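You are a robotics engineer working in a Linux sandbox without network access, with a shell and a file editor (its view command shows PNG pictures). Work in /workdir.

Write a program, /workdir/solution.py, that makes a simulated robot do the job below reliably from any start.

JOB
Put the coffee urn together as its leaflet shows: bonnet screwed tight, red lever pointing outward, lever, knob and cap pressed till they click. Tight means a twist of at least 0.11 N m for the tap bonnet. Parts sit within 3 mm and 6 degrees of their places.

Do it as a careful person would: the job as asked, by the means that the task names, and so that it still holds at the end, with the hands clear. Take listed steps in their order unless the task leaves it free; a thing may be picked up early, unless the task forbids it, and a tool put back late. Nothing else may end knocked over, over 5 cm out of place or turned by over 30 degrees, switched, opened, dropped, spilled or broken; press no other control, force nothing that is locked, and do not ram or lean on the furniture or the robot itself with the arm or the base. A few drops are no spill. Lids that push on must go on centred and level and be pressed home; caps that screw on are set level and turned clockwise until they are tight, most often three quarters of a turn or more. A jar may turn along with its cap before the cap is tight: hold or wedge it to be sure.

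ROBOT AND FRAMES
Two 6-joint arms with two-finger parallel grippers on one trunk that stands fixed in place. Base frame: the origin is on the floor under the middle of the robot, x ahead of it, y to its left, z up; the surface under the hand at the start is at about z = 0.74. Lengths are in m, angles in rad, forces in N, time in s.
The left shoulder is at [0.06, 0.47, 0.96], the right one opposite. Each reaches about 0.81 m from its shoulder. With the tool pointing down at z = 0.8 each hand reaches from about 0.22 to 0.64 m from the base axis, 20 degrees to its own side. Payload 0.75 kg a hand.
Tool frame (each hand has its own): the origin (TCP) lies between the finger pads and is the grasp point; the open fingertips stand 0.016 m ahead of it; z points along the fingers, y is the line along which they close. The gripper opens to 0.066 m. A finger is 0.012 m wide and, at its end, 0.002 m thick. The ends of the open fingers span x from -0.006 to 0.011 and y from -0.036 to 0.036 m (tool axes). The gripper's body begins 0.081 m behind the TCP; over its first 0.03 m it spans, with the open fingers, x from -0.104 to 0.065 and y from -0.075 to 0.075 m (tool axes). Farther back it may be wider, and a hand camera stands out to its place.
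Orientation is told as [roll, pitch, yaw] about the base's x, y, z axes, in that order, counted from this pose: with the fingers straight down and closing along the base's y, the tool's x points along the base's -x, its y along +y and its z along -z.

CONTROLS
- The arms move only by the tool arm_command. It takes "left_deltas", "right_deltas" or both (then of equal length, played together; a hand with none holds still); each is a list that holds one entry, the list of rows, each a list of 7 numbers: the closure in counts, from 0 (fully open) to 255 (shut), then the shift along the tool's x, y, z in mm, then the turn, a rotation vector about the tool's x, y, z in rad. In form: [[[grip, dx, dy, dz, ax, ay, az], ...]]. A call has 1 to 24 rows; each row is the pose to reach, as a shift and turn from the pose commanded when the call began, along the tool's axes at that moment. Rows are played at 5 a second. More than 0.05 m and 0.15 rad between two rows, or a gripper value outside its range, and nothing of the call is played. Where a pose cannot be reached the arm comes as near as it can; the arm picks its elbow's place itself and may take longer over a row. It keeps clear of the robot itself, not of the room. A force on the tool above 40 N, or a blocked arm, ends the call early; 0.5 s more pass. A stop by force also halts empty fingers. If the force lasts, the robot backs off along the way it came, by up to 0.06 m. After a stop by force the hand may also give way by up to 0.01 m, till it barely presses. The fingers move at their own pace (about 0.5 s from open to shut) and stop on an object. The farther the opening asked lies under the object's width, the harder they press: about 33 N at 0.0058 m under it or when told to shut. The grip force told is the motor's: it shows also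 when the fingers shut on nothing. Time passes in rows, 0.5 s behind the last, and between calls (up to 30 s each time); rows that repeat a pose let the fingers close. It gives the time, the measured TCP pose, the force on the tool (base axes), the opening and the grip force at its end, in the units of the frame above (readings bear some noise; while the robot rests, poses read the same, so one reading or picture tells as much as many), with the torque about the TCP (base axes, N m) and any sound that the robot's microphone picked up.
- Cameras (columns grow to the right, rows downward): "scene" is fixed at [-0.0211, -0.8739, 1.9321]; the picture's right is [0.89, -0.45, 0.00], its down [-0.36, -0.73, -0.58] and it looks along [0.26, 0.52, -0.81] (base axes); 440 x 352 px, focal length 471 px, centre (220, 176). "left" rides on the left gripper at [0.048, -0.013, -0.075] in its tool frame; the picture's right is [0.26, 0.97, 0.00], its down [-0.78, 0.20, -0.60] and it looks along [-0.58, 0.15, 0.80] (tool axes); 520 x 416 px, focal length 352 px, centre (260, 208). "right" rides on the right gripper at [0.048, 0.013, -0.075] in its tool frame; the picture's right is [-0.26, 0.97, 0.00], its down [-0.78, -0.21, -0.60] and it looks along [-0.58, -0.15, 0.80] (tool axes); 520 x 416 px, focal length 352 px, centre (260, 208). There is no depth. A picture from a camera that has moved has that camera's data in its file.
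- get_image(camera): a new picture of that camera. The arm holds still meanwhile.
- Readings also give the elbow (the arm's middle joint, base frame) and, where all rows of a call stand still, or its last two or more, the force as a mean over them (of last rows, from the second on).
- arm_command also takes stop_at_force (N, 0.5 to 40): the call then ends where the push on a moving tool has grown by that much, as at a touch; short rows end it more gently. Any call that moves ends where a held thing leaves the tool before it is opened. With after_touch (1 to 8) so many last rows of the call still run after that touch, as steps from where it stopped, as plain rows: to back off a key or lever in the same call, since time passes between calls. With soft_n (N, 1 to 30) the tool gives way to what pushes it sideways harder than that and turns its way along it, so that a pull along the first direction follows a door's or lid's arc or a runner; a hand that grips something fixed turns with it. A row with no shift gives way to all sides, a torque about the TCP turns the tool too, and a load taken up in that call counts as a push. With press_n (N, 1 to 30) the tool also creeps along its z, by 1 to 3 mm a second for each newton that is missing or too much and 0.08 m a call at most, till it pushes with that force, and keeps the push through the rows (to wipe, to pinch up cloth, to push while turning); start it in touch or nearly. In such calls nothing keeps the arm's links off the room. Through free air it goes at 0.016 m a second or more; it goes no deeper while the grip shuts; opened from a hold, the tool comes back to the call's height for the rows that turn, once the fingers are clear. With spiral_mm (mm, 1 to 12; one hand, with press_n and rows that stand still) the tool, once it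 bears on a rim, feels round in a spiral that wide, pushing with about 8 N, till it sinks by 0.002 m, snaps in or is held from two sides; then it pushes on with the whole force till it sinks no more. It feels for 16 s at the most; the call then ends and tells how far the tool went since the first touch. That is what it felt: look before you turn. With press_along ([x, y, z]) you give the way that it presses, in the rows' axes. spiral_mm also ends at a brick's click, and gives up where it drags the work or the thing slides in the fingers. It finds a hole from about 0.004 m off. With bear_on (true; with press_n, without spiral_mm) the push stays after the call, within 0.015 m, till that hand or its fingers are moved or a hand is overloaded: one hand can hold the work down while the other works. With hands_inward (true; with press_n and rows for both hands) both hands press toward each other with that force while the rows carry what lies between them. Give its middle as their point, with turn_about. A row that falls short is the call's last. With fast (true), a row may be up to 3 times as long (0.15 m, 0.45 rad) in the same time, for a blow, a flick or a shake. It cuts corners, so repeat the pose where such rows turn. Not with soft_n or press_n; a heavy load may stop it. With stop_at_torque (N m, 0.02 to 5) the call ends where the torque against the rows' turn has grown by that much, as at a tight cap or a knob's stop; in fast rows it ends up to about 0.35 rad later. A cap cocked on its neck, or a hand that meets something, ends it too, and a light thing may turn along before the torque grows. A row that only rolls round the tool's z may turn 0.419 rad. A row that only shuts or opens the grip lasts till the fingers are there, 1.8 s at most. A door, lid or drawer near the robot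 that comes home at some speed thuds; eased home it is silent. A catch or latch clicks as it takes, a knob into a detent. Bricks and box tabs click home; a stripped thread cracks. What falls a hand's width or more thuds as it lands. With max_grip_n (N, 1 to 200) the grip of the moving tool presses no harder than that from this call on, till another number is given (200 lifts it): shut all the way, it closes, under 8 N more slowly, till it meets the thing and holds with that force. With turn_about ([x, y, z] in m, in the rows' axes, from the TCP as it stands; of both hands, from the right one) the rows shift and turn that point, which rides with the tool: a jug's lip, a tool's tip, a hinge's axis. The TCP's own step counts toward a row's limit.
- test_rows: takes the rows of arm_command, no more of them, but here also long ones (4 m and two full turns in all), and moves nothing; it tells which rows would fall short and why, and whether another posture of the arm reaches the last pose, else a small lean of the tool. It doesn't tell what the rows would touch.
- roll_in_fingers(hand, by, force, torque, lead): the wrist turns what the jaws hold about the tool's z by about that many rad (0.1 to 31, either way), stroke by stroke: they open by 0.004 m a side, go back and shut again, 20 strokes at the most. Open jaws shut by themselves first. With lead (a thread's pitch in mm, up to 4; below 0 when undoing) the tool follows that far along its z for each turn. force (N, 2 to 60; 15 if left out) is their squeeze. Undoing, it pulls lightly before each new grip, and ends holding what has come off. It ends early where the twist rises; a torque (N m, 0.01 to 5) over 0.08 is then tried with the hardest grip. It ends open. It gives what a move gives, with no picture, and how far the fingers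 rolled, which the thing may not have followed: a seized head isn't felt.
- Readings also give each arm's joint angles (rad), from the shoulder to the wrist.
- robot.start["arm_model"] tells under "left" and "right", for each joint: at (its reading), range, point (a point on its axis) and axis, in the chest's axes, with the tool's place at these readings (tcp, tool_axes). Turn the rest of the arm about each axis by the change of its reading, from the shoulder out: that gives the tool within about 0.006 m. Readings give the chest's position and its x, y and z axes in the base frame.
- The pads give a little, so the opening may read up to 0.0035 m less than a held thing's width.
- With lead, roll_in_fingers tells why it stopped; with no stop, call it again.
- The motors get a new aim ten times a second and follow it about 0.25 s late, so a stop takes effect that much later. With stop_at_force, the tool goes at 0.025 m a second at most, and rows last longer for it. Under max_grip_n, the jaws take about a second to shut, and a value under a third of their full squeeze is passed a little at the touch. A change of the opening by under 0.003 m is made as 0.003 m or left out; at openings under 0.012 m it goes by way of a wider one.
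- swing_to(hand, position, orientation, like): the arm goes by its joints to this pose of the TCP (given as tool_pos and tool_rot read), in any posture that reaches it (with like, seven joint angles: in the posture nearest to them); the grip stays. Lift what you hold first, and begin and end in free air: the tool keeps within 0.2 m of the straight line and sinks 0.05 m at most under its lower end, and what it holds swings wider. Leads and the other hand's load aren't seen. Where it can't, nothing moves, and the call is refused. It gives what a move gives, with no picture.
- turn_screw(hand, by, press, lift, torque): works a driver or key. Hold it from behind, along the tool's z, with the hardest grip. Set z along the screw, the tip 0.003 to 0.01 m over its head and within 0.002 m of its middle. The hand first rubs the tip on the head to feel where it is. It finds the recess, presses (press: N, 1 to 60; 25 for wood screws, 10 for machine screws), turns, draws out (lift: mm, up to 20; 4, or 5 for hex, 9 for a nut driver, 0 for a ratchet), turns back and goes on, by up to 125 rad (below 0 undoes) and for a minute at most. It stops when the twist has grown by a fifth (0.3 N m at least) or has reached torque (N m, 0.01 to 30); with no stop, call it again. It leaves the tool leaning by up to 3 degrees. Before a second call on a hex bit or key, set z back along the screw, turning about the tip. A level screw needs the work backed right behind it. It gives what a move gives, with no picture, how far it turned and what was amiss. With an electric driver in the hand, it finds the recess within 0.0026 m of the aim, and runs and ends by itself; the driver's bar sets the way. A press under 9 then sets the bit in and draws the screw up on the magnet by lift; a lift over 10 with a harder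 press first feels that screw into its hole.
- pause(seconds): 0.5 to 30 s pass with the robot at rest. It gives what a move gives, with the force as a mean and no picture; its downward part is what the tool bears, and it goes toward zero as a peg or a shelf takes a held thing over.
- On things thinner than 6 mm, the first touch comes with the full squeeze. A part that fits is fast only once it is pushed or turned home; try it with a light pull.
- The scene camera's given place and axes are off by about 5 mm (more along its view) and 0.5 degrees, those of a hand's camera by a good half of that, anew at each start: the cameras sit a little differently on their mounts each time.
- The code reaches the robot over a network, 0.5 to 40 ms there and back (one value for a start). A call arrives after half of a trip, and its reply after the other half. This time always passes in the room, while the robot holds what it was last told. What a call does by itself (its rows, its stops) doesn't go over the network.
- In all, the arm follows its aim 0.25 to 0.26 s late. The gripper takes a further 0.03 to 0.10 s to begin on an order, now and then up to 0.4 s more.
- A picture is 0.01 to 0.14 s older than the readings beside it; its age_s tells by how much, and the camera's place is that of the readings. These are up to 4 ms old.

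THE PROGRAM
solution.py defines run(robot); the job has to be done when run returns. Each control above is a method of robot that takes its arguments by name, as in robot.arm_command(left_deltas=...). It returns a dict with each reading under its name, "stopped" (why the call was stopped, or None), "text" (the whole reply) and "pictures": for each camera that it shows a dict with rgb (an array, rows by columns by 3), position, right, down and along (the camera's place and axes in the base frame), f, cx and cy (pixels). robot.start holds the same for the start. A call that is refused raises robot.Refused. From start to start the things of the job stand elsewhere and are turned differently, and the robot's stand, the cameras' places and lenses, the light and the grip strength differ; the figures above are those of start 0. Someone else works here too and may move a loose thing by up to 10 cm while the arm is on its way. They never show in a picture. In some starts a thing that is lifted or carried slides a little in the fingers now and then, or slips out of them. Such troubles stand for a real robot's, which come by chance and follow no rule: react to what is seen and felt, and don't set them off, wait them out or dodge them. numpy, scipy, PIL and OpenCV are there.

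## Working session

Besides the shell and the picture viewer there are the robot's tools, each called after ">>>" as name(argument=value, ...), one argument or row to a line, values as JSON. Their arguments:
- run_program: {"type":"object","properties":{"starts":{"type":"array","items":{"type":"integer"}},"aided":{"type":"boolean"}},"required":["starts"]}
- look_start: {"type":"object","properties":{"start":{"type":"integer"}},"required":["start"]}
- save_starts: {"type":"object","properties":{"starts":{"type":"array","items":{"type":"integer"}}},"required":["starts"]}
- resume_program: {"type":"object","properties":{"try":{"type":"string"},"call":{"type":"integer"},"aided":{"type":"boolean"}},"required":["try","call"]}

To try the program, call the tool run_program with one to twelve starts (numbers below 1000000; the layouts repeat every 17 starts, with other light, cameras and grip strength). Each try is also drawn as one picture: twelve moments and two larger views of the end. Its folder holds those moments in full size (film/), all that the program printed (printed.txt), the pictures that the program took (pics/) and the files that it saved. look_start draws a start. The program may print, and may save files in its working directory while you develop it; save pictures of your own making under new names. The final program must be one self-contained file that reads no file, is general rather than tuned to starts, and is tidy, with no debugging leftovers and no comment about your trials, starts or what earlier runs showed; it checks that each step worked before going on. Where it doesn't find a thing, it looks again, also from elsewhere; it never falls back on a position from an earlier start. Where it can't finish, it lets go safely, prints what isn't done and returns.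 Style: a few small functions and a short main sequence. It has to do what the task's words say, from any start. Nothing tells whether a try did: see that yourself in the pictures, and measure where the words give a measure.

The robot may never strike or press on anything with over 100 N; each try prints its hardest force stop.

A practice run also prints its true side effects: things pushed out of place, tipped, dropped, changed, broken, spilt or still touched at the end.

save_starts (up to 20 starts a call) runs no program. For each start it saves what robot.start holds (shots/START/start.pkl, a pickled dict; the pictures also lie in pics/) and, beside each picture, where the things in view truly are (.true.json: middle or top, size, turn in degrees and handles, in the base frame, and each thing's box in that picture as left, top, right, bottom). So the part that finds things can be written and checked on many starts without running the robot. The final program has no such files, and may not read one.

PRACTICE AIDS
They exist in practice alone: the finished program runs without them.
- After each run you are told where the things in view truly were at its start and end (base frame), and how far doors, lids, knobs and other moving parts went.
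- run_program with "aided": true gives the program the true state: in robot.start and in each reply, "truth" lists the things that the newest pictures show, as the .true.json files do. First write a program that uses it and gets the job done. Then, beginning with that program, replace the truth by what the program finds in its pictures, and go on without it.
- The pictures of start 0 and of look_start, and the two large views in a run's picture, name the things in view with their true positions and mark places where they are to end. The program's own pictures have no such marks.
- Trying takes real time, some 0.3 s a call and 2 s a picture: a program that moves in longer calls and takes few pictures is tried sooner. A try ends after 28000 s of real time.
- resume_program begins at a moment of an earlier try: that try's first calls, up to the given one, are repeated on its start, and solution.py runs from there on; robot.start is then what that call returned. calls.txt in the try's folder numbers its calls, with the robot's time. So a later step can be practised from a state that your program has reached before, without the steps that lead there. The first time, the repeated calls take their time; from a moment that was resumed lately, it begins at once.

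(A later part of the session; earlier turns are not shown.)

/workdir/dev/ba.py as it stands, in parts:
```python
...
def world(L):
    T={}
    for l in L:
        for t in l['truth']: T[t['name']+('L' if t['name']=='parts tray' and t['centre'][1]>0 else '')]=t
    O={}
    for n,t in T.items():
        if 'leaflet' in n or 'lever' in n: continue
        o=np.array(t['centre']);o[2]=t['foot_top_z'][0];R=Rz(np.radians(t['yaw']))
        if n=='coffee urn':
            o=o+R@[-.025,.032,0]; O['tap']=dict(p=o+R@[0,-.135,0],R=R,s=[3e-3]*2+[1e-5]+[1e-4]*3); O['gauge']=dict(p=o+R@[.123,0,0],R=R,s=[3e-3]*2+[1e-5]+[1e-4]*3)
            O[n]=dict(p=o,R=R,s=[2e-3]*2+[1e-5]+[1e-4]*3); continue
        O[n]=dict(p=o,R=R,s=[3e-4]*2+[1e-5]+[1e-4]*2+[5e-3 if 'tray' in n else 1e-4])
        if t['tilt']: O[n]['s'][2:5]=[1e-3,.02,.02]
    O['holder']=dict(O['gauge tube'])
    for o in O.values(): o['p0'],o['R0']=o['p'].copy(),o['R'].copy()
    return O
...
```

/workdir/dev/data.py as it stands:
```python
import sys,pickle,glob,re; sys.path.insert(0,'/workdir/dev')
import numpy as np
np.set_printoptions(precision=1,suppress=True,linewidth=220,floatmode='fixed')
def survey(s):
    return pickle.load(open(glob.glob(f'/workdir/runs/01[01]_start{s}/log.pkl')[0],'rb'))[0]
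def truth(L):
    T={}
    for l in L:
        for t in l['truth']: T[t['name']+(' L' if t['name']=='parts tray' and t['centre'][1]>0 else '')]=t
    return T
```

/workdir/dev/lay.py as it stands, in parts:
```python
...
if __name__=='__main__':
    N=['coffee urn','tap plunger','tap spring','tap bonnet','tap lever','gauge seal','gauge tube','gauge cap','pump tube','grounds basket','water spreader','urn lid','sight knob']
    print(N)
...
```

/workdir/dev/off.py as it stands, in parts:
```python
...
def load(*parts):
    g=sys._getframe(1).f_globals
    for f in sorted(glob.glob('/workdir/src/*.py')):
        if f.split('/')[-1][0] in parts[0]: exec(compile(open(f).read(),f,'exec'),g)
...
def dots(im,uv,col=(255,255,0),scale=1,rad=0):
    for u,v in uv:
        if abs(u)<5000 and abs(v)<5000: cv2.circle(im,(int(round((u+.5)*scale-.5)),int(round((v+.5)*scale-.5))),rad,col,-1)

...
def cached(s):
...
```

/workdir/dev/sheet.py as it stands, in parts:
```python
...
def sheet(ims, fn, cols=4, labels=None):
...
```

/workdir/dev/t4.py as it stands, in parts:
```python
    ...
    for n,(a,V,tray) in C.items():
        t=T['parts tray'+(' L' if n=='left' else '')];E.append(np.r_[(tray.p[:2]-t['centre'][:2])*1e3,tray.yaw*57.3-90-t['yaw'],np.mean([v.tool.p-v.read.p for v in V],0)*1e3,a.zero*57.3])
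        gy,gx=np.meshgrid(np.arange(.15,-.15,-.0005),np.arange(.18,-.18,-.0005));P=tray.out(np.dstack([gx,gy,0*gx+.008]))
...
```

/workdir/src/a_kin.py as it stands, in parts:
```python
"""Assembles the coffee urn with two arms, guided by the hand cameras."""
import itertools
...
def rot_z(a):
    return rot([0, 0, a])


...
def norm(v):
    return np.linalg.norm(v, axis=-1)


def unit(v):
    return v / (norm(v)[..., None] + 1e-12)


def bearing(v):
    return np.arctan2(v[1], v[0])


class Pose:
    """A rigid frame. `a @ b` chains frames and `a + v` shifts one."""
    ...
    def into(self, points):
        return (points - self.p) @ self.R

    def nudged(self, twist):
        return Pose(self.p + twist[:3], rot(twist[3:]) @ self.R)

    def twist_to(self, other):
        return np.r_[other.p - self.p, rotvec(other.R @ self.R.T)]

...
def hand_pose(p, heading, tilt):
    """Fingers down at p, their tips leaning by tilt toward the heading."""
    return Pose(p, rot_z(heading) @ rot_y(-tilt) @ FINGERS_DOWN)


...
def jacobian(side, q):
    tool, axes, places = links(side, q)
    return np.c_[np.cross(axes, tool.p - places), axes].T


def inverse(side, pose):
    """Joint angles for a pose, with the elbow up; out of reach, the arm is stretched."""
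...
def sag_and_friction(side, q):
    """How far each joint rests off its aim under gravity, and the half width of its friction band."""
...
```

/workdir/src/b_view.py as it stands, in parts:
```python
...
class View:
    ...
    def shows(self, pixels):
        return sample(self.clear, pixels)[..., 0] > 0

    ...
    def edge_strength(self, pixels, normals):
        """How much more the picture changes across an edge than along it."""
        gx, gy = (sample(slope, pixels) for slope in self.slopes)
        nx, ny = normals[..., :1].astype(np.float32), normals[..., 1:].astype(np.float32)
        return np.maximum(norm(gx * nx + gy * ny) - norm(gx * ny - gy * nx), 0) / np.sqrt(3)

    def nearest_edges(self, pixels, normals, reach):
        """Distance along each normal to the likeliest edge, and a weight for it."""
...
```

View /workdir/view/a.png

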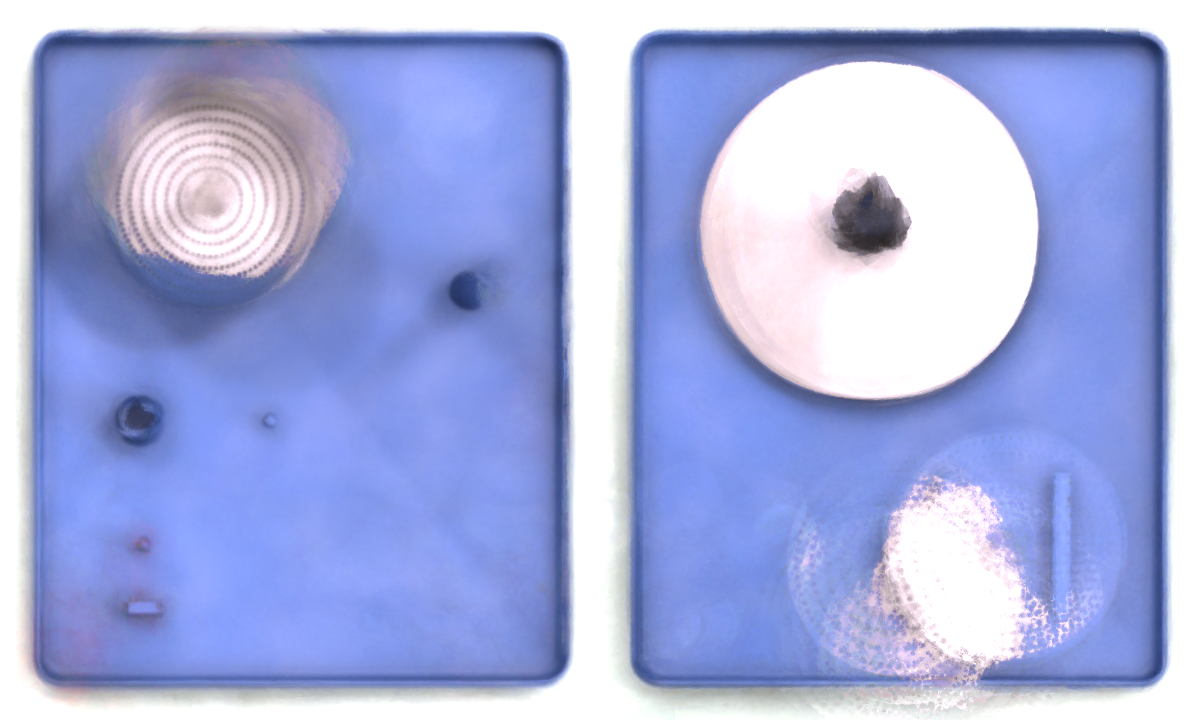

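```bash
cd /workdir
cat > src/c_model.py <<'E'


# ------------------------------------------------------------------ shapes

class Lathe:
    """A solid of revolution, given by (radius, height) corners in mm, standing at (x, y)."""

    def __init__(self, corners, at=(0, 0)):
        self.corners = np.array(corners, float).reshape(-1, 2) * MM
        self.origin = Pose(np.r_[at, 0] * MM)
        self.radius, self.top = self.corners.max(0)

    def outline(self, eye, step):
        """Points and tangents of the creases and of the silhouette seen from the eye."""
        pieces, facing = [], bearing(eye)
        for r, z in self.corners[self.corners[:, 0] > 0]:
            a = facing + np.linspace(0, 2 * np.pi, int(np.clip(2 * np.pi * r / step, 10, 120)), endpoint=False)
            pieces.append(np.c_[r * np.cos(a), r * np.sin(a), z + 0 * a, -np.sin(a), np.cos(a), 0 * a])
        for (r0, z0), (r1, z1) in zip(self.corners, self.corners[1:]):
            if z1 - z0 > 0.002:
                cosine = (r0 + (r1 - r0) * (eye[2] - z0) / (z1 - z0)) / (norm(eye[:2]) + 1e-9)
                for a in facing + np.arccos(cosine) * np.array([-1, 1]) if abs(cosine) < 1 else ():
                    ends = [[(r + 3e-5) * np.cos(a), (r + 3e-5) * np.sin(a), z] for r, z in ((r0, z0), (r1, z1))]
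                    pieces.append(segment(*np.array(ends), step))
        return np.vstack(pieces)

    def hides(self, points, eye):
        rays = unit(eye - points)
        (r0, z0), (dr, dz) = self.corners[:-1].T, np.diff(self.corners, axis=0).T
        (x, y, z), (dx, dy, dh) = points.T[:, :, None], rays.T[:, :, None] + 1e-9
        flat = dz == 0
        t = (z0 - z) / dh
        r = np.hypot(x + t * dx, y + t * dy)
        hit = flat & (t > 4e-4) & ((r - r0) * (r - r0 - dr) <= 0)
        dz = np.where(flat, 1, dz)
        g, h = r0 + dr / dz * (z - z0), dr / dz * dh
        a, b, c = dx**2 + dy**2 - h**2 + 1e-12, x * dx + y * dy - g * h, x**2 + y**2 - g**2
        discriminant = b * b - a * c
        for sign in (-1, 1):
            t = (sign * np.sqrt(np.abs(discriminant)) - b) / a
            hit |= ~flat & (discriminant > 1e-12) & (t > 4e-4) & (np.abs((z + t * dh - z0) / dz - 0.5) <= 0.5)
        return hit.any(1)

    def distance(self, points):
        r, z = norm(points[:, :2])[:, None], points[:, 2:]
        low, high = np.minimum(self.corners[:-1], self.corners[1:]), np.maximum(self.corners[:-1], self.corners[1:])
        inner = np.where(low[:, 0] > 0, low[:, 0], -1)
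        gaps = np.maximum(np.maximum(r - high[:, 0], inner - r), np.maximum(z - high[:, 1], -z))
        return gaps.min(1)


class Box:
    """A block between two corners in mm, turned by an angle about the vertical."""

    def __init__(self, low, high, angle=0):
        low, high = np.array(low) * MM, np.array(high) * MM
        self.half, self.origin = (high - low) / 2, Pose(R=rot_z(angle)) @ Pose((low + high) / 2)
        self.radius, self.top = norm(self.half[:2]), high[2]

    def outline(self, eye, step):
        corners = np.array(list(itertools.product((-1, 1), repeat=3)))
        return np.vstack([segment(a * self.half, b * self.half, step)
                          for a, b in itertools.combinations(corners, 2) if (a != b).sum() == 1])

    def hides(self, points, eye):
        rays = unit(eye - points) + 1e-9
        enter, leave = ((sign * np.sign(rays) * (self.half - 1e-4) - points) / rays for sign in (-1, 1))
        return leave.min(1) > np.maximum(enter.max(1), 0)

    def distance(self, points):
        return (np.abs(points) - self.half).max(1)


def segment(a, b, step):
    count = int(np.clip(norm(b - a) / step, 1, 40))
    return np.c_[a + (b - a) * (np.arange(count)[:, None] + 0.5) / count, np.tile(unit(b - a), (count, 1))]


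def peg(x, y, radius, top):
    return Lathe([0, 0, radius, 0, radius, top, 0, top], (x, y))


SHAPES = {
    "urn": [Lathe([0, 5, 85.7, 5, 85.7, 26, 80, 27, 80, 174.5, 77.2, 174.5, 77.2, 30, 0, 30]),
            Lathe([0, 19.5, 5, 19.5, 5, 33, 13.8, 34, 13.8, 71, 10.4, 71, 8.9, 69.5, 8.9, 45, 0, 45], (133, 0)),
            Lathe([0, 34.5, 13.8, 34.5, 13.8, 58.3, 11.8, 58.3, 10.4, 57, 10.4, 38, 0, 38], (0, 124))],
    "plunger": [Lathe([0, 0, 7, 0, 8.5, 1.5, 8.5, 27, 11.7, 27, 11.7, 29.3, 3.4, 29.3, 3.4, 65, 0, 65])],
    "spring": [Lathe([4.4, 0, 6.2, 0, 6.2, 16.3, 4.4, 16.3, 4.4, 0])],
    "bonnet": [Lathe([0, 0, 18.3, 0, 18.3, 33.6, 5.9, 33.6, 4.2, 31.8, 4.2, 20, 0, 20])],
    "lever": [Lathe([0, 0, 9, 0, 9, 19, 8, 20, 0, 20]), Box((8, -6.5, 11), (42, 6.5, 18))],
    "seal": [Lathe([6.3, 0, 8.6, 0, 10, 1.5, 10, 26.5, 7.6, 26.5, 6.3, 25.2, 6.3, 0])],
    "tube": [Lathe([0, 0, 6, 0, 6, 121.6, 0, 121.6])],
    "cap": [Lathe([0, 0, 10, 0, 10, 15.5, 8.5, 17, 0, 17])],
    "pump": [Lathe([0, 0, 22, 0, 24.8, 3.6, 6, 16.6, 6, 66, 11, 66, 11, 68.5, 6, 68.5, 6, 144, 4.5, 145.7, 0, 145.7])],
    "basket": [Lathe([0, 0, 55, 0, 55, 47.4, 52.3, 47.4, 52.3, 3.6, 9.8, 3.6, 9.8, 45.5, 6.5, 45.5, 6.5, 1, 0, 1])],
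    "spreader": [Lathe([0, 0, 57, 0, 57, 3, 11.7, 3, 11.7, 19, 6.6, 19, 6.6, 1, 0, 1])],
    "lid": [Lathe([0, 0, 75, 0, 75, 9, 83.4, 9, 83.4, 10.5, 20, 23.4, 20, 38.4, 14.1, 38.4, 14.1, 20.5, 0, 20.5])],
    "knob": [Lathe([0, 0, 13, 0, 13, 11, 18, 12.5, 18, 25, 13, 29.4, 0, 29.4])],
    "right tray": [peg(35, -85, 9.6, 29), peg(-29.5, 80.5, 12, 18)],
    "left tray": [],
}
FITTINGS = {
    "urn": [Box((78, -18, 140), (108, 18, 166), angle) for angle in np.radians([-35, 145])]
           + [Box((78, -7, 36), (125, 7, 58), angle) for angle in (0, np.pi / 2)],
    "right tray": [peg(-30.5, 15.5, 4, 14), peg(-92, 78.5, 4, 14), Box((-127, 69, 0), (-120, 88, 15))],
    "left tray": [Box((-126, y - 4, 0), (-55, y + 4, 12)) for y in (-80.5, 0)],
}
TRAY_RIM = [Box((x - 3, -133, 0), (x + 3, 133, 12.5)) for x in (-160, 160)] + [Box((-163, y - 3, 0), (163, y + 3, 12.5)) for y in (-130, 130)]


class Body:
    """A thing of known shape, with its pose and the uncertainty of that pose."""

    def __init__(self, name, pose):
        self.name, self.pose, self.solids = name, pose, SHAPES[name]
        self.bulk = self.solids + FITTINGS.get(name, []) + TRAY_RIM * name.endswith("tray")
        self.covariance = spread(3 * MM, 2 * MM, 0.02, 0.03)

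    def hides(self, points, eye):
        hidden = np.zeros(len(points), bool)
        for solid in self.solids:
            frame = self.pose @ solid.origin
            hidden |= solid.hides(frame.into(points), frame.into(eye))
        return hidden

    def edges(self, view, others=(), gap=2.5):
        """Visible points of the outline with their tangents, about `gap` pixels apart."""
        eye, pieces = view.camera.p, []
        for solid in self.solids:
            frame = self.pose @ solid.origin
            outline = solid.outline(frame.into(eye), gap * norm(frame.p - eye) / view.f)
            pieces.append(np.c_[frame.out(outline[:, :3]), outline[:, 3:] @ frame.R.T])
        outline = np.vstack(pieces)
        for body in (self, *others):
            if body is self or body.name not in ("tube", "knob") and norm(body.pose.p - self.pose.p) < 0.25:
                outline = outline[~body.hides(outline[:, :3], eye)]
        return outline[:, :3], outline[:, 3:]

    def distance(self, points):
        gaps = np.full(len(points), 0.05)
        for solid in self.bulk:
            local = (self.pose @ solid.origin).into(points)
            near = (np.abs(local[:, :2]).max(1) < solid.radius + 0.03) & (local[:, 2] < solid.top + 0.03)
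            gaps[near] = np.minimum(gaps[near], solid.distance(local[near]))
        return gaps


def spread(sideways, height, lean, turn):
    return np.diag(np.square([sideways, sideways, height, lean, lean, turn]))


# ----------------------------------------------------------------- fitting

def outline_match(view, points, tangents):
    """For outlines along the first axes: how well each shows in the picture (0 to 1), and its share in view."""
    pixels, normals = view.normals(points, tangents)
    shown = view.shows(pixels)
    strength = view.edge_strength(pixels, normals)
    return (shown * strength / (strength + 4)).sum(-1) / (shown.sum(-1) + 6), shown.mean(-1)


def image_motion(view, points, normals):
    """Pixels that points move along their normals for each metre of shift."""
    local = view.camera.into(points)
    return (np.c_[normals, -(normals * local[:, :2]).sum(1) / local[:, 2]] * view.f / local[:, 2:]) @ view.camera.R.T


def best_shift(body, view, others):
    """The shift, within the body's uncertainty, at which its outline shows best."""
    points, tangents = body.edges(view, others, 3)
    inside = (np.abs(view.pixels(points) - view.centre) < view.centre).all(1)
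    if view.shows(view.pixels(points)).sum() < 12:
        return None
    chosen = np.flatnonzero(inside)[::1 + inside.sum() // 160]
    points, tangents, covariance = points[chosen], tangents[chosen], body.covariance[:3, :3]
    motion = image_motion(view, np.tile(points.mean(0), (2, 1)), np.eye(2))
    in_pixels = motion @ covariance @ motion.T + np.eye(2)
    reach = np.minimum(3 * np.sqrt(np.diag(in_pixels)), 75) // 1.5
    offsets = 1.5 * np.mgrid[-reach[0]:reach[0] + 1, -reach[1]:reach[1] + 1].reshape(2, -1).T
    unlikely = (offsets @ np.linalg.inv(in_pixels) * offsets).sum(1)
    offsets, unlikely = offsets[unlikely < 10], unlikely[unlikely < 10]
    shifts = offsets @ np.linalg.inv(in_pixels) @ motion @ covariance
    score = outline_match(view, points + shifts[:, None], tangents)[0] - 0.006 * unlikely
    return shifts[score.argmax()]


def refit(body, view, others=()):
    """Updates the body's pose from a picture. Returns how well its outline shows, or 0 when out of view."""
    others = [other for other in others if other is not body]
    prior, certainty = body.pose, np.linalg.inv(body.covariance)
    shift = best_shift(body, view, others)
    if shift is None:
        return 0.0
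    body.pose = prior + shift
    for reach in (7, 5, 4, 3, 2, 2):
        points, tangents = body.edges(view, others)
        pixels, normals = view.normals(points, tangents)
        distance, weight = view.nearest_edges(pixels, normals, reach)
        weight *= view.shows(pixels)
        weight *= 60 / (weight.sum() + 60)
        motion = image_motion(view, points, normals)
        rows = np.c_[motion, np.cross(points - body.pose.p, motion)]
        information = certainty + rows.T @ (rows * weight[:, None])
        pull = rows.T @ (weight * distance) + certainty @ body.pose.twist_to(prior)
        body.pose = body.pose.nudged(np.linalg.solve(information, pull))
    body.covariance = np.linalg.inv(information)
    return outline_match(view, *body.edges(view, others))[0]
E
cd dev; cat >> off.py <<'E'
NAMES={'coffee urn':'urn','tap plunger':'plunger','tap spring':'spring','tap bonnet':'bonnet','tap lever':'lever','gauge seal':'seal','gauge tube':'tube','gauge cap':'cap','pump tube':'pump','grounds basket':'basket','water spreader':'spreader','urn lid':'lid','sight knob':'knob','parts tray':'right tray','parts tray L':'left tray'}
def true_pose(t):
    n=t['name'];R=rot_z(np.radians(t['yaw']-90));p=np.r_[t['centre'][:2],t['foot_top_z'][0]]
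    if n=='coffee urn': p=p+R@[-.0305,-.026,0]
    if n=='tap lever': p=p+R@[-.0165,0,0]
    if n=='parts tray': R=rot_z(np.radians(t['yaw']+90))
    return Pose(p,R)
def overlay(v,bodies,others=(),centre=None,half=None,size=400,g=.7):
    if centre is None: M=np.array([[-1.,0,519],[0,-1,415]]);wh=(520,416);k=1
    else:
        c=v.pixels(centre);k=size/2/(v.f*half/v.camera.into(centre)[2]);M=np.array([[-k,0,size/2+c[0]*k],[0,-k,size/2+c[1]*k]]);wh=(size,size)
    im=cv2.warpAffine(gam(v.rgb,g),M,wh,flags=cv2.INTER_CUBIC)
    for b in bodies:
        uv=v.pixels(b.edges(v,[o for o in others if o is not b],3.5)[0]);dots(im,uv[v.shows(uv)]@M[:,:2].T+M[:,2],rad=int(k>3))
    return im
E
cat > t5.py <<'E'
from off import *
import collections
E=collections.defaultdict(list);ims=[];lab=[]
for s in range(17,34):
    C,T=cached(s);B={NAMES[n]:Body(NAMES[n],true_pose(t)) for n,t in T.items() if n in NAMES}
    for n,(a,V,tray) in C.items():
        t=B[n+' tray'].pose;W=tray@t.inv()
        Bs={k:Body(k,W@b.pose) for k,b in B.items()}
        for k,b in Bs.items():
            if 'tray' in k or k!='urn' and b.pose.p[1]*a.side<0: continue
            p0=b.pose
            for i,v in enumerate(V):
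                if k=='urn' and i!=6: continue
                if not v.shows(v.pixels(p0.p+[0,0,.01])) and k!='urn' or norm(p0.p-v.camera.p)>.5: continue
                b.pose=p0;b.covariance=spread(.003,.003 if k=='urn' else 1e-4,.02 if k=='urn' else .002,.05);t0=time.time()
                q=refit(b,v,Bs.values());d=p0.twist_to(b.pose);E[k].append(np.r_[d[:3]*1e3,d[3:]*57.3,q*10,time.time()-t0])
                if k=='urn' and n=='right' and s<23: ims.append(overlay(v,[b]));lab.append(s)
            b.pose=p0
for k,e in E.items():
    e=np.array(e);print('%-8s'%k,len(e),'med',np.median(e,0),'mad',1.5*np.median(abs(e-np.median(e,0)),0),'bad %.2f'%(norm(e[:,:2])>3).mean())
print(np.array(E['urn']))
sheet(ims,'view/a.png',3,lab)
E
time python3 t5.py
```

```text
pump     63 med [ 0.7 -0.8  0.0 -0.0 -0.0 -0.0  6.4  0.0] mad [1.4 1.8 0.0 0.0 0.0 0.0 0.7 0.0] bad 0.25
basket   84 med [ 0.5  0.1  0.0 -0.0 -0.0  0.0  6.2  0.0] mad [0.8 0.6 0.0 0.0 0.0 0.0 0.4 0.0] bad 0.06
plunger  58 med [ 0.1  0.3  0.0 -0.0 -0.0 -0.0  6.8  0.0] mad [1.0 0.8 0.0 0.0 0.0 0.0 0.7 0.0] bad 0.05
seal     56 med [ 0.2 -0.2  0.0  0.0  0.0  0.0  7.0  0.0] mad [1.0 1.1 0.0 0.0 0.0 0.0 0.6 0.0] bad 0.11
tube     73 med [ 0.1 -0.0  0.0  0.0  0.0 -0.0  4.1  0.0] mad [0.6 0.6 0.0 0.0 0.0 0.0 0.9 0.0] bad 0.00
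bonnet   61 med [-0.0 -0.5  0.0  0.0  0.0 -0.0  6.4  0.0] mad [0.9 1.0 0.0 0.0 0.0 0.0 0.8 0.0] bad 0.07
lever    48 med [ 0.1  0.1  0.0  0.0  0.0 -0.3  5.6  0.0] mad [1.4 1.1 0.0 0.0 0.0 0.8 0.4 0.0] bad 0.19
cap      68 med [ 0.2 -0.3  0.0  0.0  0.0 -0.0  5.8  0.0] mad [0.7 0.9 0.0 0.0 0.0 0.0 1.0 0.0] bad 0.06
spring   65 med [ 0.1 -0.3  0.0 -0.0  0.0  0.0  4.5  0.0] mad [0.7 1.3 0.0 0.0 0.0 0.0 0.9 0.0] bad 0.08
spreader 61 med [-0.5 -0.1  0.0  0.0  0.0  0.0  7.4  0.0] mad [0.7 1.0 0.0 0.0 0.0 0.0 0.7 0.0] bad 0.05
lid      81 med [ 0.3  0.2  0.0  0.0 -0.0  0.0  7.9  0.0] mad [0.8 0.6 0.0 0.0 0.0 0.0 0.3 0.0] bad 0.01
knob     69 med [-0.3  0.2  0.0  0.0  0.0 -0.0  5.1  0.0] mad [0.7 0.8 0.0 0.0 0.0 0.0 1.0 0.0] bad 0.00
urn      4 med [-1.8  1.1 -1.3 -0.8  0.3 -0.3  6.6  0.0] mad [0.2 1.8 1.4 0.1 0.1 0.2 0.4 0.0] bad 0.25
[[-1.9  2.3 -0.8 -0.8  0.4 -0.3  6.5  0.0]
 [-1.7  0.0 -2.8 -0.9  0.2 -0.6  7.0  0.0]
 [-1.8  2.4 -1.7 -0.8  0.4 -0.2  6.1  0.0]
 [-3.3 -1.8  0.1  0.2  0.2 -0.1  6.7  0.0]]
real	0m18.644s
user	0m17.958s
sys	0m0.231s
```

View /workdir/view/a.png

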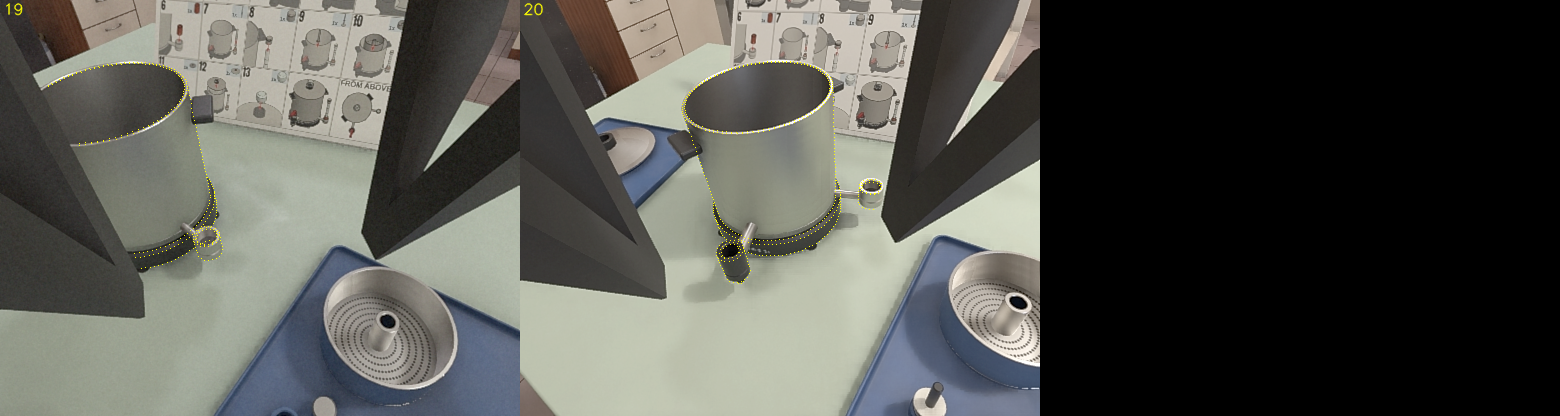

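```bash
cd /workdir/dev; cat > t6.py <<'E'
from off import *
L=pickle.load(open('../runs/008_start0/log.pkl','rb'))
n=len(L)//3
for k in range(3):
    X=[];Y=[]
    for l in L[k*n:k*n+n]:
        q=np.delete(l['q'],2);X.append(q-l['qc']);Y.append(jacobian(-1,q).T@np.r_[l['f'],l['tq']])
    X=np.array(X);Y=np.array(Y)
    print(L[k*n]['q0'],[('%.0f'%np.polyfit(X[:,j],Y[:,j],1)[0],'%.2f'%np.corrcoef(X[:,j],Y[:,j])[0,1],'%.1f'%(1e3*np.polyfit(Y[:,j],X[:,j],1)[1])) for j in range(6)],sag_and_friction(-1,q)[0]*1e3)
P=[(.3174,.0078,.8387),(.3175,.0078,.8341),(.3172,.0074,.8293),(.3173,.0082,.8271),(.3174,.0088,.8264),(.3159,.0105,.825),(.316,.0106,.8249),(.3158,.0117,.8248),(.3159,.0133,.8246),(.3154,.0153,.8238)]
F=[(.7,.6,2.4),(.9,1.4,1.8),(.5,1,2.2),(.3,-.2,4.1),(-1.8,-1.5,9.2),(-3.6,-5,13.8),(-7.2,-12.8,20.5),(-9.8,-14.6,23.9),(-10.5,-15.5,27),(-11.2,-16.9,28.2)]
np.set_printoptions(precision=2)
R=hand_pose([0,0,0],.9,.5).R;q0=inverse(-1,Pose(P[0],R))
for k in range(10):
    qc=inverse(-1,Pose(np.array(P[0])-[0,0,.004*k],R));q=inverse(-1,Pose(P[k],R));J=jacobian(-1,q)
    print((q-qc)*1e3,J[:3].T@(np.array(F[k])-F[0]))
M=pickle.load(open('../runs/009_start2/log.pkl','rb'))
for k,l in zip((-1,5,7,9,11),M[-6:-1]):
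    print(k,l['r']['left_joint angles'],l['r']['right_joint angles'])
E
python3 t6.py
```

```text
[ 1.0  0.2  2.1 -0.6  0.3  0.8] [('3', '0.02', '-0.3'), ('70', '0.73', '10.8'), ('147', '0.62', '5.1'), ('0', '0.09', '2.7'), ('25', '0.34', '2.0'), ('1', '0.37', '-2.7')] [ 0.0 14.1  6.2  0.5  1.6 -0.0]
[ 0.7  0.5  1.3 -0.0  0.4  0.0] [('2', '0.01', '-1.2'), ('73', '0.69', '15.8'), ('137', '0.61', '7.9'), ('-2', '-0.22', '-0.3'), ('44', '0.42', '3.7'), ('1', '0.19', '-1.4')] [ 0.0 21.2  8.4  0.0  3.2 -0.0]
[-0.1 -0.3  2.4  0.0  1.0 -0.1] [('5', '0.09', '-0.7'), ('38', '0.52', '6.9'), ('121', '0.59', '4.4'), ('9', '0.22', '-0.8'), ('23', '0.19', '1.4'), ('1', '0.24', '-0.6')] [ 0.0  6.8  6.8 -0.1  0.8  0.0]
[0.00 0.00 0.00 0.00 0.00 0.00] [0.00 0.00 0.00 0.00 0.00 0.00]
[-0.20  1.28  0.11 -0.44 -1.39  0.36] [ 0.11  0.22 -0.08  0.02 -0.09  0.00]
[ 0.01  1.57  2.89 -2.15 -4.34  2.40] [ 0.20  0.07 -0.03  0.03 -0.04  0.00]
[ 0.59  0.03 -1.74  0.24  1.76  0.13] [-0.01 -0.80 -0.25 -0.02  0.01 -0.00]
[ 0.98 -5.03 -6.04  4.62 10.93 -4.45] [ 0.66 -3.29 -1.20  0.04 -0.13 -0.00]
[  5.63  -8.05 -11.28   4.32  19.84  -0.97] [ 0.63 -5.27 -1.33  0.02  0.14 -0.00]
[  5.53 -15.68 -13.30   9.80  29.16  -7.04] [ 0.37 -7.75 -0.50 -0.00  1.06  0.00]
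[  6.99 -21.38 -18.95  14.80  40.43 -11.52] [ 1.17 -9.25 -0.67  0.11  1.17 -0.00]
[  8.32 -25.45 -27.29  20.71  52.68 -17.06] [  1.29 -10.82  -1.33   0.09   1.08   0.00]
[ 11.22 -28.14 -35.74  24.69  64.00 -19.38] [  1.31 -11.29  -1.20   0.10   1.25  -0.00]
-1 [0.831, 0.15, 0.0, 2.306, 1.052, 0.246, -1.354] [0.618, -0.194, 0.0, 1.838, 0.0, 1.525, -0.185]
5 [0.831, 0.15, 0.0, 2.306, 1.052, 0.246, -1.354] [0.618, -0.194, 0.0, 1.838, 0.0, 1.525, -0.185]
7 [0.831, 0.15, 0.0, 2.306, 1.052, 0.246, -1.354] [0.618, -0.194, 0.0, 1.838, 0.0, 1.525, -0.185]
9 [0.831, 0.15, 0.0, 2.306, 1.052, 0.246, -1.354] [0.618, -0.194, 0.0, 1.838, 0.0, 1.525, -0.185]
11 [0.831, 0.15, 0.0, 2.306, 1.052, 0.246, -1.354] [0.618, -0.194, 0.0, 1.838, 0.0, 1.525, -0.185]
```

```bash
cd /workdir && ls . src dev runs && cat src/a_kin.py
```

```text
.:
dev
pics
runs
shots
solution.py
src
start0
view

dev:
ba.py
ba0.pkl
ba1.pkl
ba2.py
base.py
crop.py
data.py
dev
e1.py
e2.py
e3.py
e4.py
e5.py
em.py
fing.py
fing2.py
geo.py
kin.py
lay.py
lens.py
lst.py
off.py
ortho.py
ov.py
shapes0.py
sheet.py
sv.py
t2.py
t3.py
t4.py
t5.py
t6.py
t_cal.py
upr.py
view

runs:
002_start1
003_start0
004_start0
005_start0
006_start0
007_start0
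008_start0
009_start2
010_start17
010_start18
010_start19
010_start20
010_start21
010_start22
011_start23
011_start24
011_start25
011_start26
011_start27
011_start28
011_start29
011_start30
011_start31
011_start32
011_start33

src:
a_kin.py
b_view.py
c_model.py
"""Assembles the coffee urn with two arms, guided by the hand cameras."""
import itertools
from dataclasses import dataclass

import cv2
import numpy as np
from scipy.optimize import least_squares
from scipy.spatial.transform import Rotation

MM = 0.001
TABLE = 0.74
UP = np.array([0.0, 0.0, 1.0])
FINGERS_DOWN = np.diag([-1.0, 1.0, -1.0])
JOINT_LOW = np.array([-3.0, -1.75, 0.36, -2.9, 0.28, -2.9])
JOINT_HIGH = np.array([3.0, 1.18, 3.0, 2.9, 2.13, 2.9])


class Trouble(Exception):
    """A step did not work out."""


# ---------------------------------------------------------------- geometry

def rot(vector):
    return cv2.Rodrigues(np.asarray(vector, float))[0]


def rotvec(R):
    return Rotation.from_matrix(R).as_rotvec()


def rot_y(a):
    return rot([0, a, 0])


def rot_z(a):
    return rot([0, 0, a])


def wrap(a):
    return (a + np.pi) % (2 * np.pi) - np.pi


def norm(v):
    return np.linalg.norm(v, axis=-1)


def unit(v):
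    return v / (norm(v)[..., None] + 1e-12)


def bearing(v):
    return np.arctan2(v[1], v[0])


class Pose:
    """A rigid frame. `a @ b` chains frames and `a + v` shifts one."""

    def __init__(self, p=(0, 0, 0), R=np.eye(3)):
        self.p, self.R = np.array(p, float), R

    def __matmul__(self, other):
        return Pose(self.out(other.p), self.R @ other.R)

    def __add__(self, shift):
        return Pose(self.p + shift, self.R)

    def inv(self):
        return Pose(-self.p @ self.R, self.R.T)

    def out(self, points):
        return points @ self.R.T + self.p

    def into(self, points):
        return (points - self.p) @ self.R

    def nudged(self, twist):
        return Pose(self.p + twist[:3], rot(twist[3:]) @ self.R)

    def twist_to(self, other):
        return np.r_[other.p - self.p, rotvec(other.R @ self.R.T)]

    def turned(self, angle, centre):
        return Pose(centre, rot_z(angle)) @ (self + -centre)

    @property
    def axis(self):
        return self.R[:, 2]

    @property
    def yaw(self):
        return bearing(self.R[:, 0])

    @property
    def lean(self):
        return np.arccos(np.clip(self.R[2, 2], -1, 1))


def hand_pose(p, heading, tilt):
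    """Fingers down at p, their tips leaning by tilt toward the heading."""
    return Pose(p, rot_z(heading) @ rot_y(-tilt) @ FINGERS_DOWN)


# -------------------------------------------------------------- kinematics

def shoulder(side):
    return np.array([0.06, 0.47 * side, 0.96])


def links(side, q):
    """The tool's pose, and each joint's axis and place. side: 1 left, -1 right."""
    waist = rot_z(-side * q[0])
    upper = waist @ rot_y(q[1])
    fore = upper @ rot_y(q[2])
    rolled = fore @ rot_z(-side * q[3])
    tool = rolled @ rot_y(q[4]) @ rot_z(-side * q[5])
    top = shoulder(side)
    elbow = top + upper @ [0.05955, 0, 0.3]
    wrist = elbow + 0.3 * fore[:, 2]
    axes = [-side * UP, waist[:, 1], waist[:, 1], -side * fore[:, 2], rolled[:, 1], -side * tool[:, 2]]
    places = [top, top, elbow, wrist, wrist, wrist]
    return Pose(wrist + 0.1997 * tool[:, 2], tool), np.array(axes), np.array(places)


def forward(side, q):
    return links(side, q)[0]


def jacobian(side, q):
    tool, axes, places = links(side, q)
    return np.c_[np.cross(axes, tool.p - places), axes].T


def inverse(side, pose):
    """Joint angles for a pose, with the elbow up; out of reach, the arm is stretched."""
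    wrist = pose.p - 0.1997 * pose.axis - shoulder(side)
    upper, fore, crook = np.hypot(0.05955, 0.3), 0.3, np.arctan2(0.05955, 0.3)
    bend = np.arccos(np.clip((wrist @ wrist - upper**2 - fore**2) / (2 * upper * fore), -1, 1))
    lift = np.arctan2(norm(wrist[:2]), wrist[2]) - np.arctan2(fore * np.sin(bend), upper + fore * np.cos(bend))
    M = (rot_z(bearing(wrist)) @ rot_y(lift + bend)).T @ pose.R
    return np.array([-side * bearing(wrist), lift - crook, bend + crook, -side * bearing(M[:, 2]),
                     np.arccos(np.clip(M[2, 2], -1, 1)), -side * np.arctan2(M[2, 1], -M[2, 0])])


def joint_room(side, pose):
    """How far (rad) the joints stay from the ends of their useful range at this pose."""
    q = inverse(side, pose)
    return min((q - JOINT_LOW).min(), (JOINT_HIGH - q).min())


def sag_and_friction(side, q):
    """How far each joint rests off its aim under gravity, and the half width of its friction band."""
    tool, axes, places = links(side, q)
    masses = [(0.8, places[1:3].mean(0), 2), (0.9, places[2:4].mean(0), 3), (0.9, tool.out(np.array([-0.012, 0, -0.115])), 6)]
    load = sum((np.cross(centre - places, -9.81 * mass * UP) * axes).sum(1) * (np.arange(6) < joints) for mass, centre, joints in masses)
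    sag = load * [0, 2.4, 1.9, 5, 5, 5]
    friction = [1.8, 2.3, 8, 5, 4.3, 4] + np.abs(load) * [0, 1.4, 0, 0, 0, 0]
    return sag / 1000, friction / 1000
```

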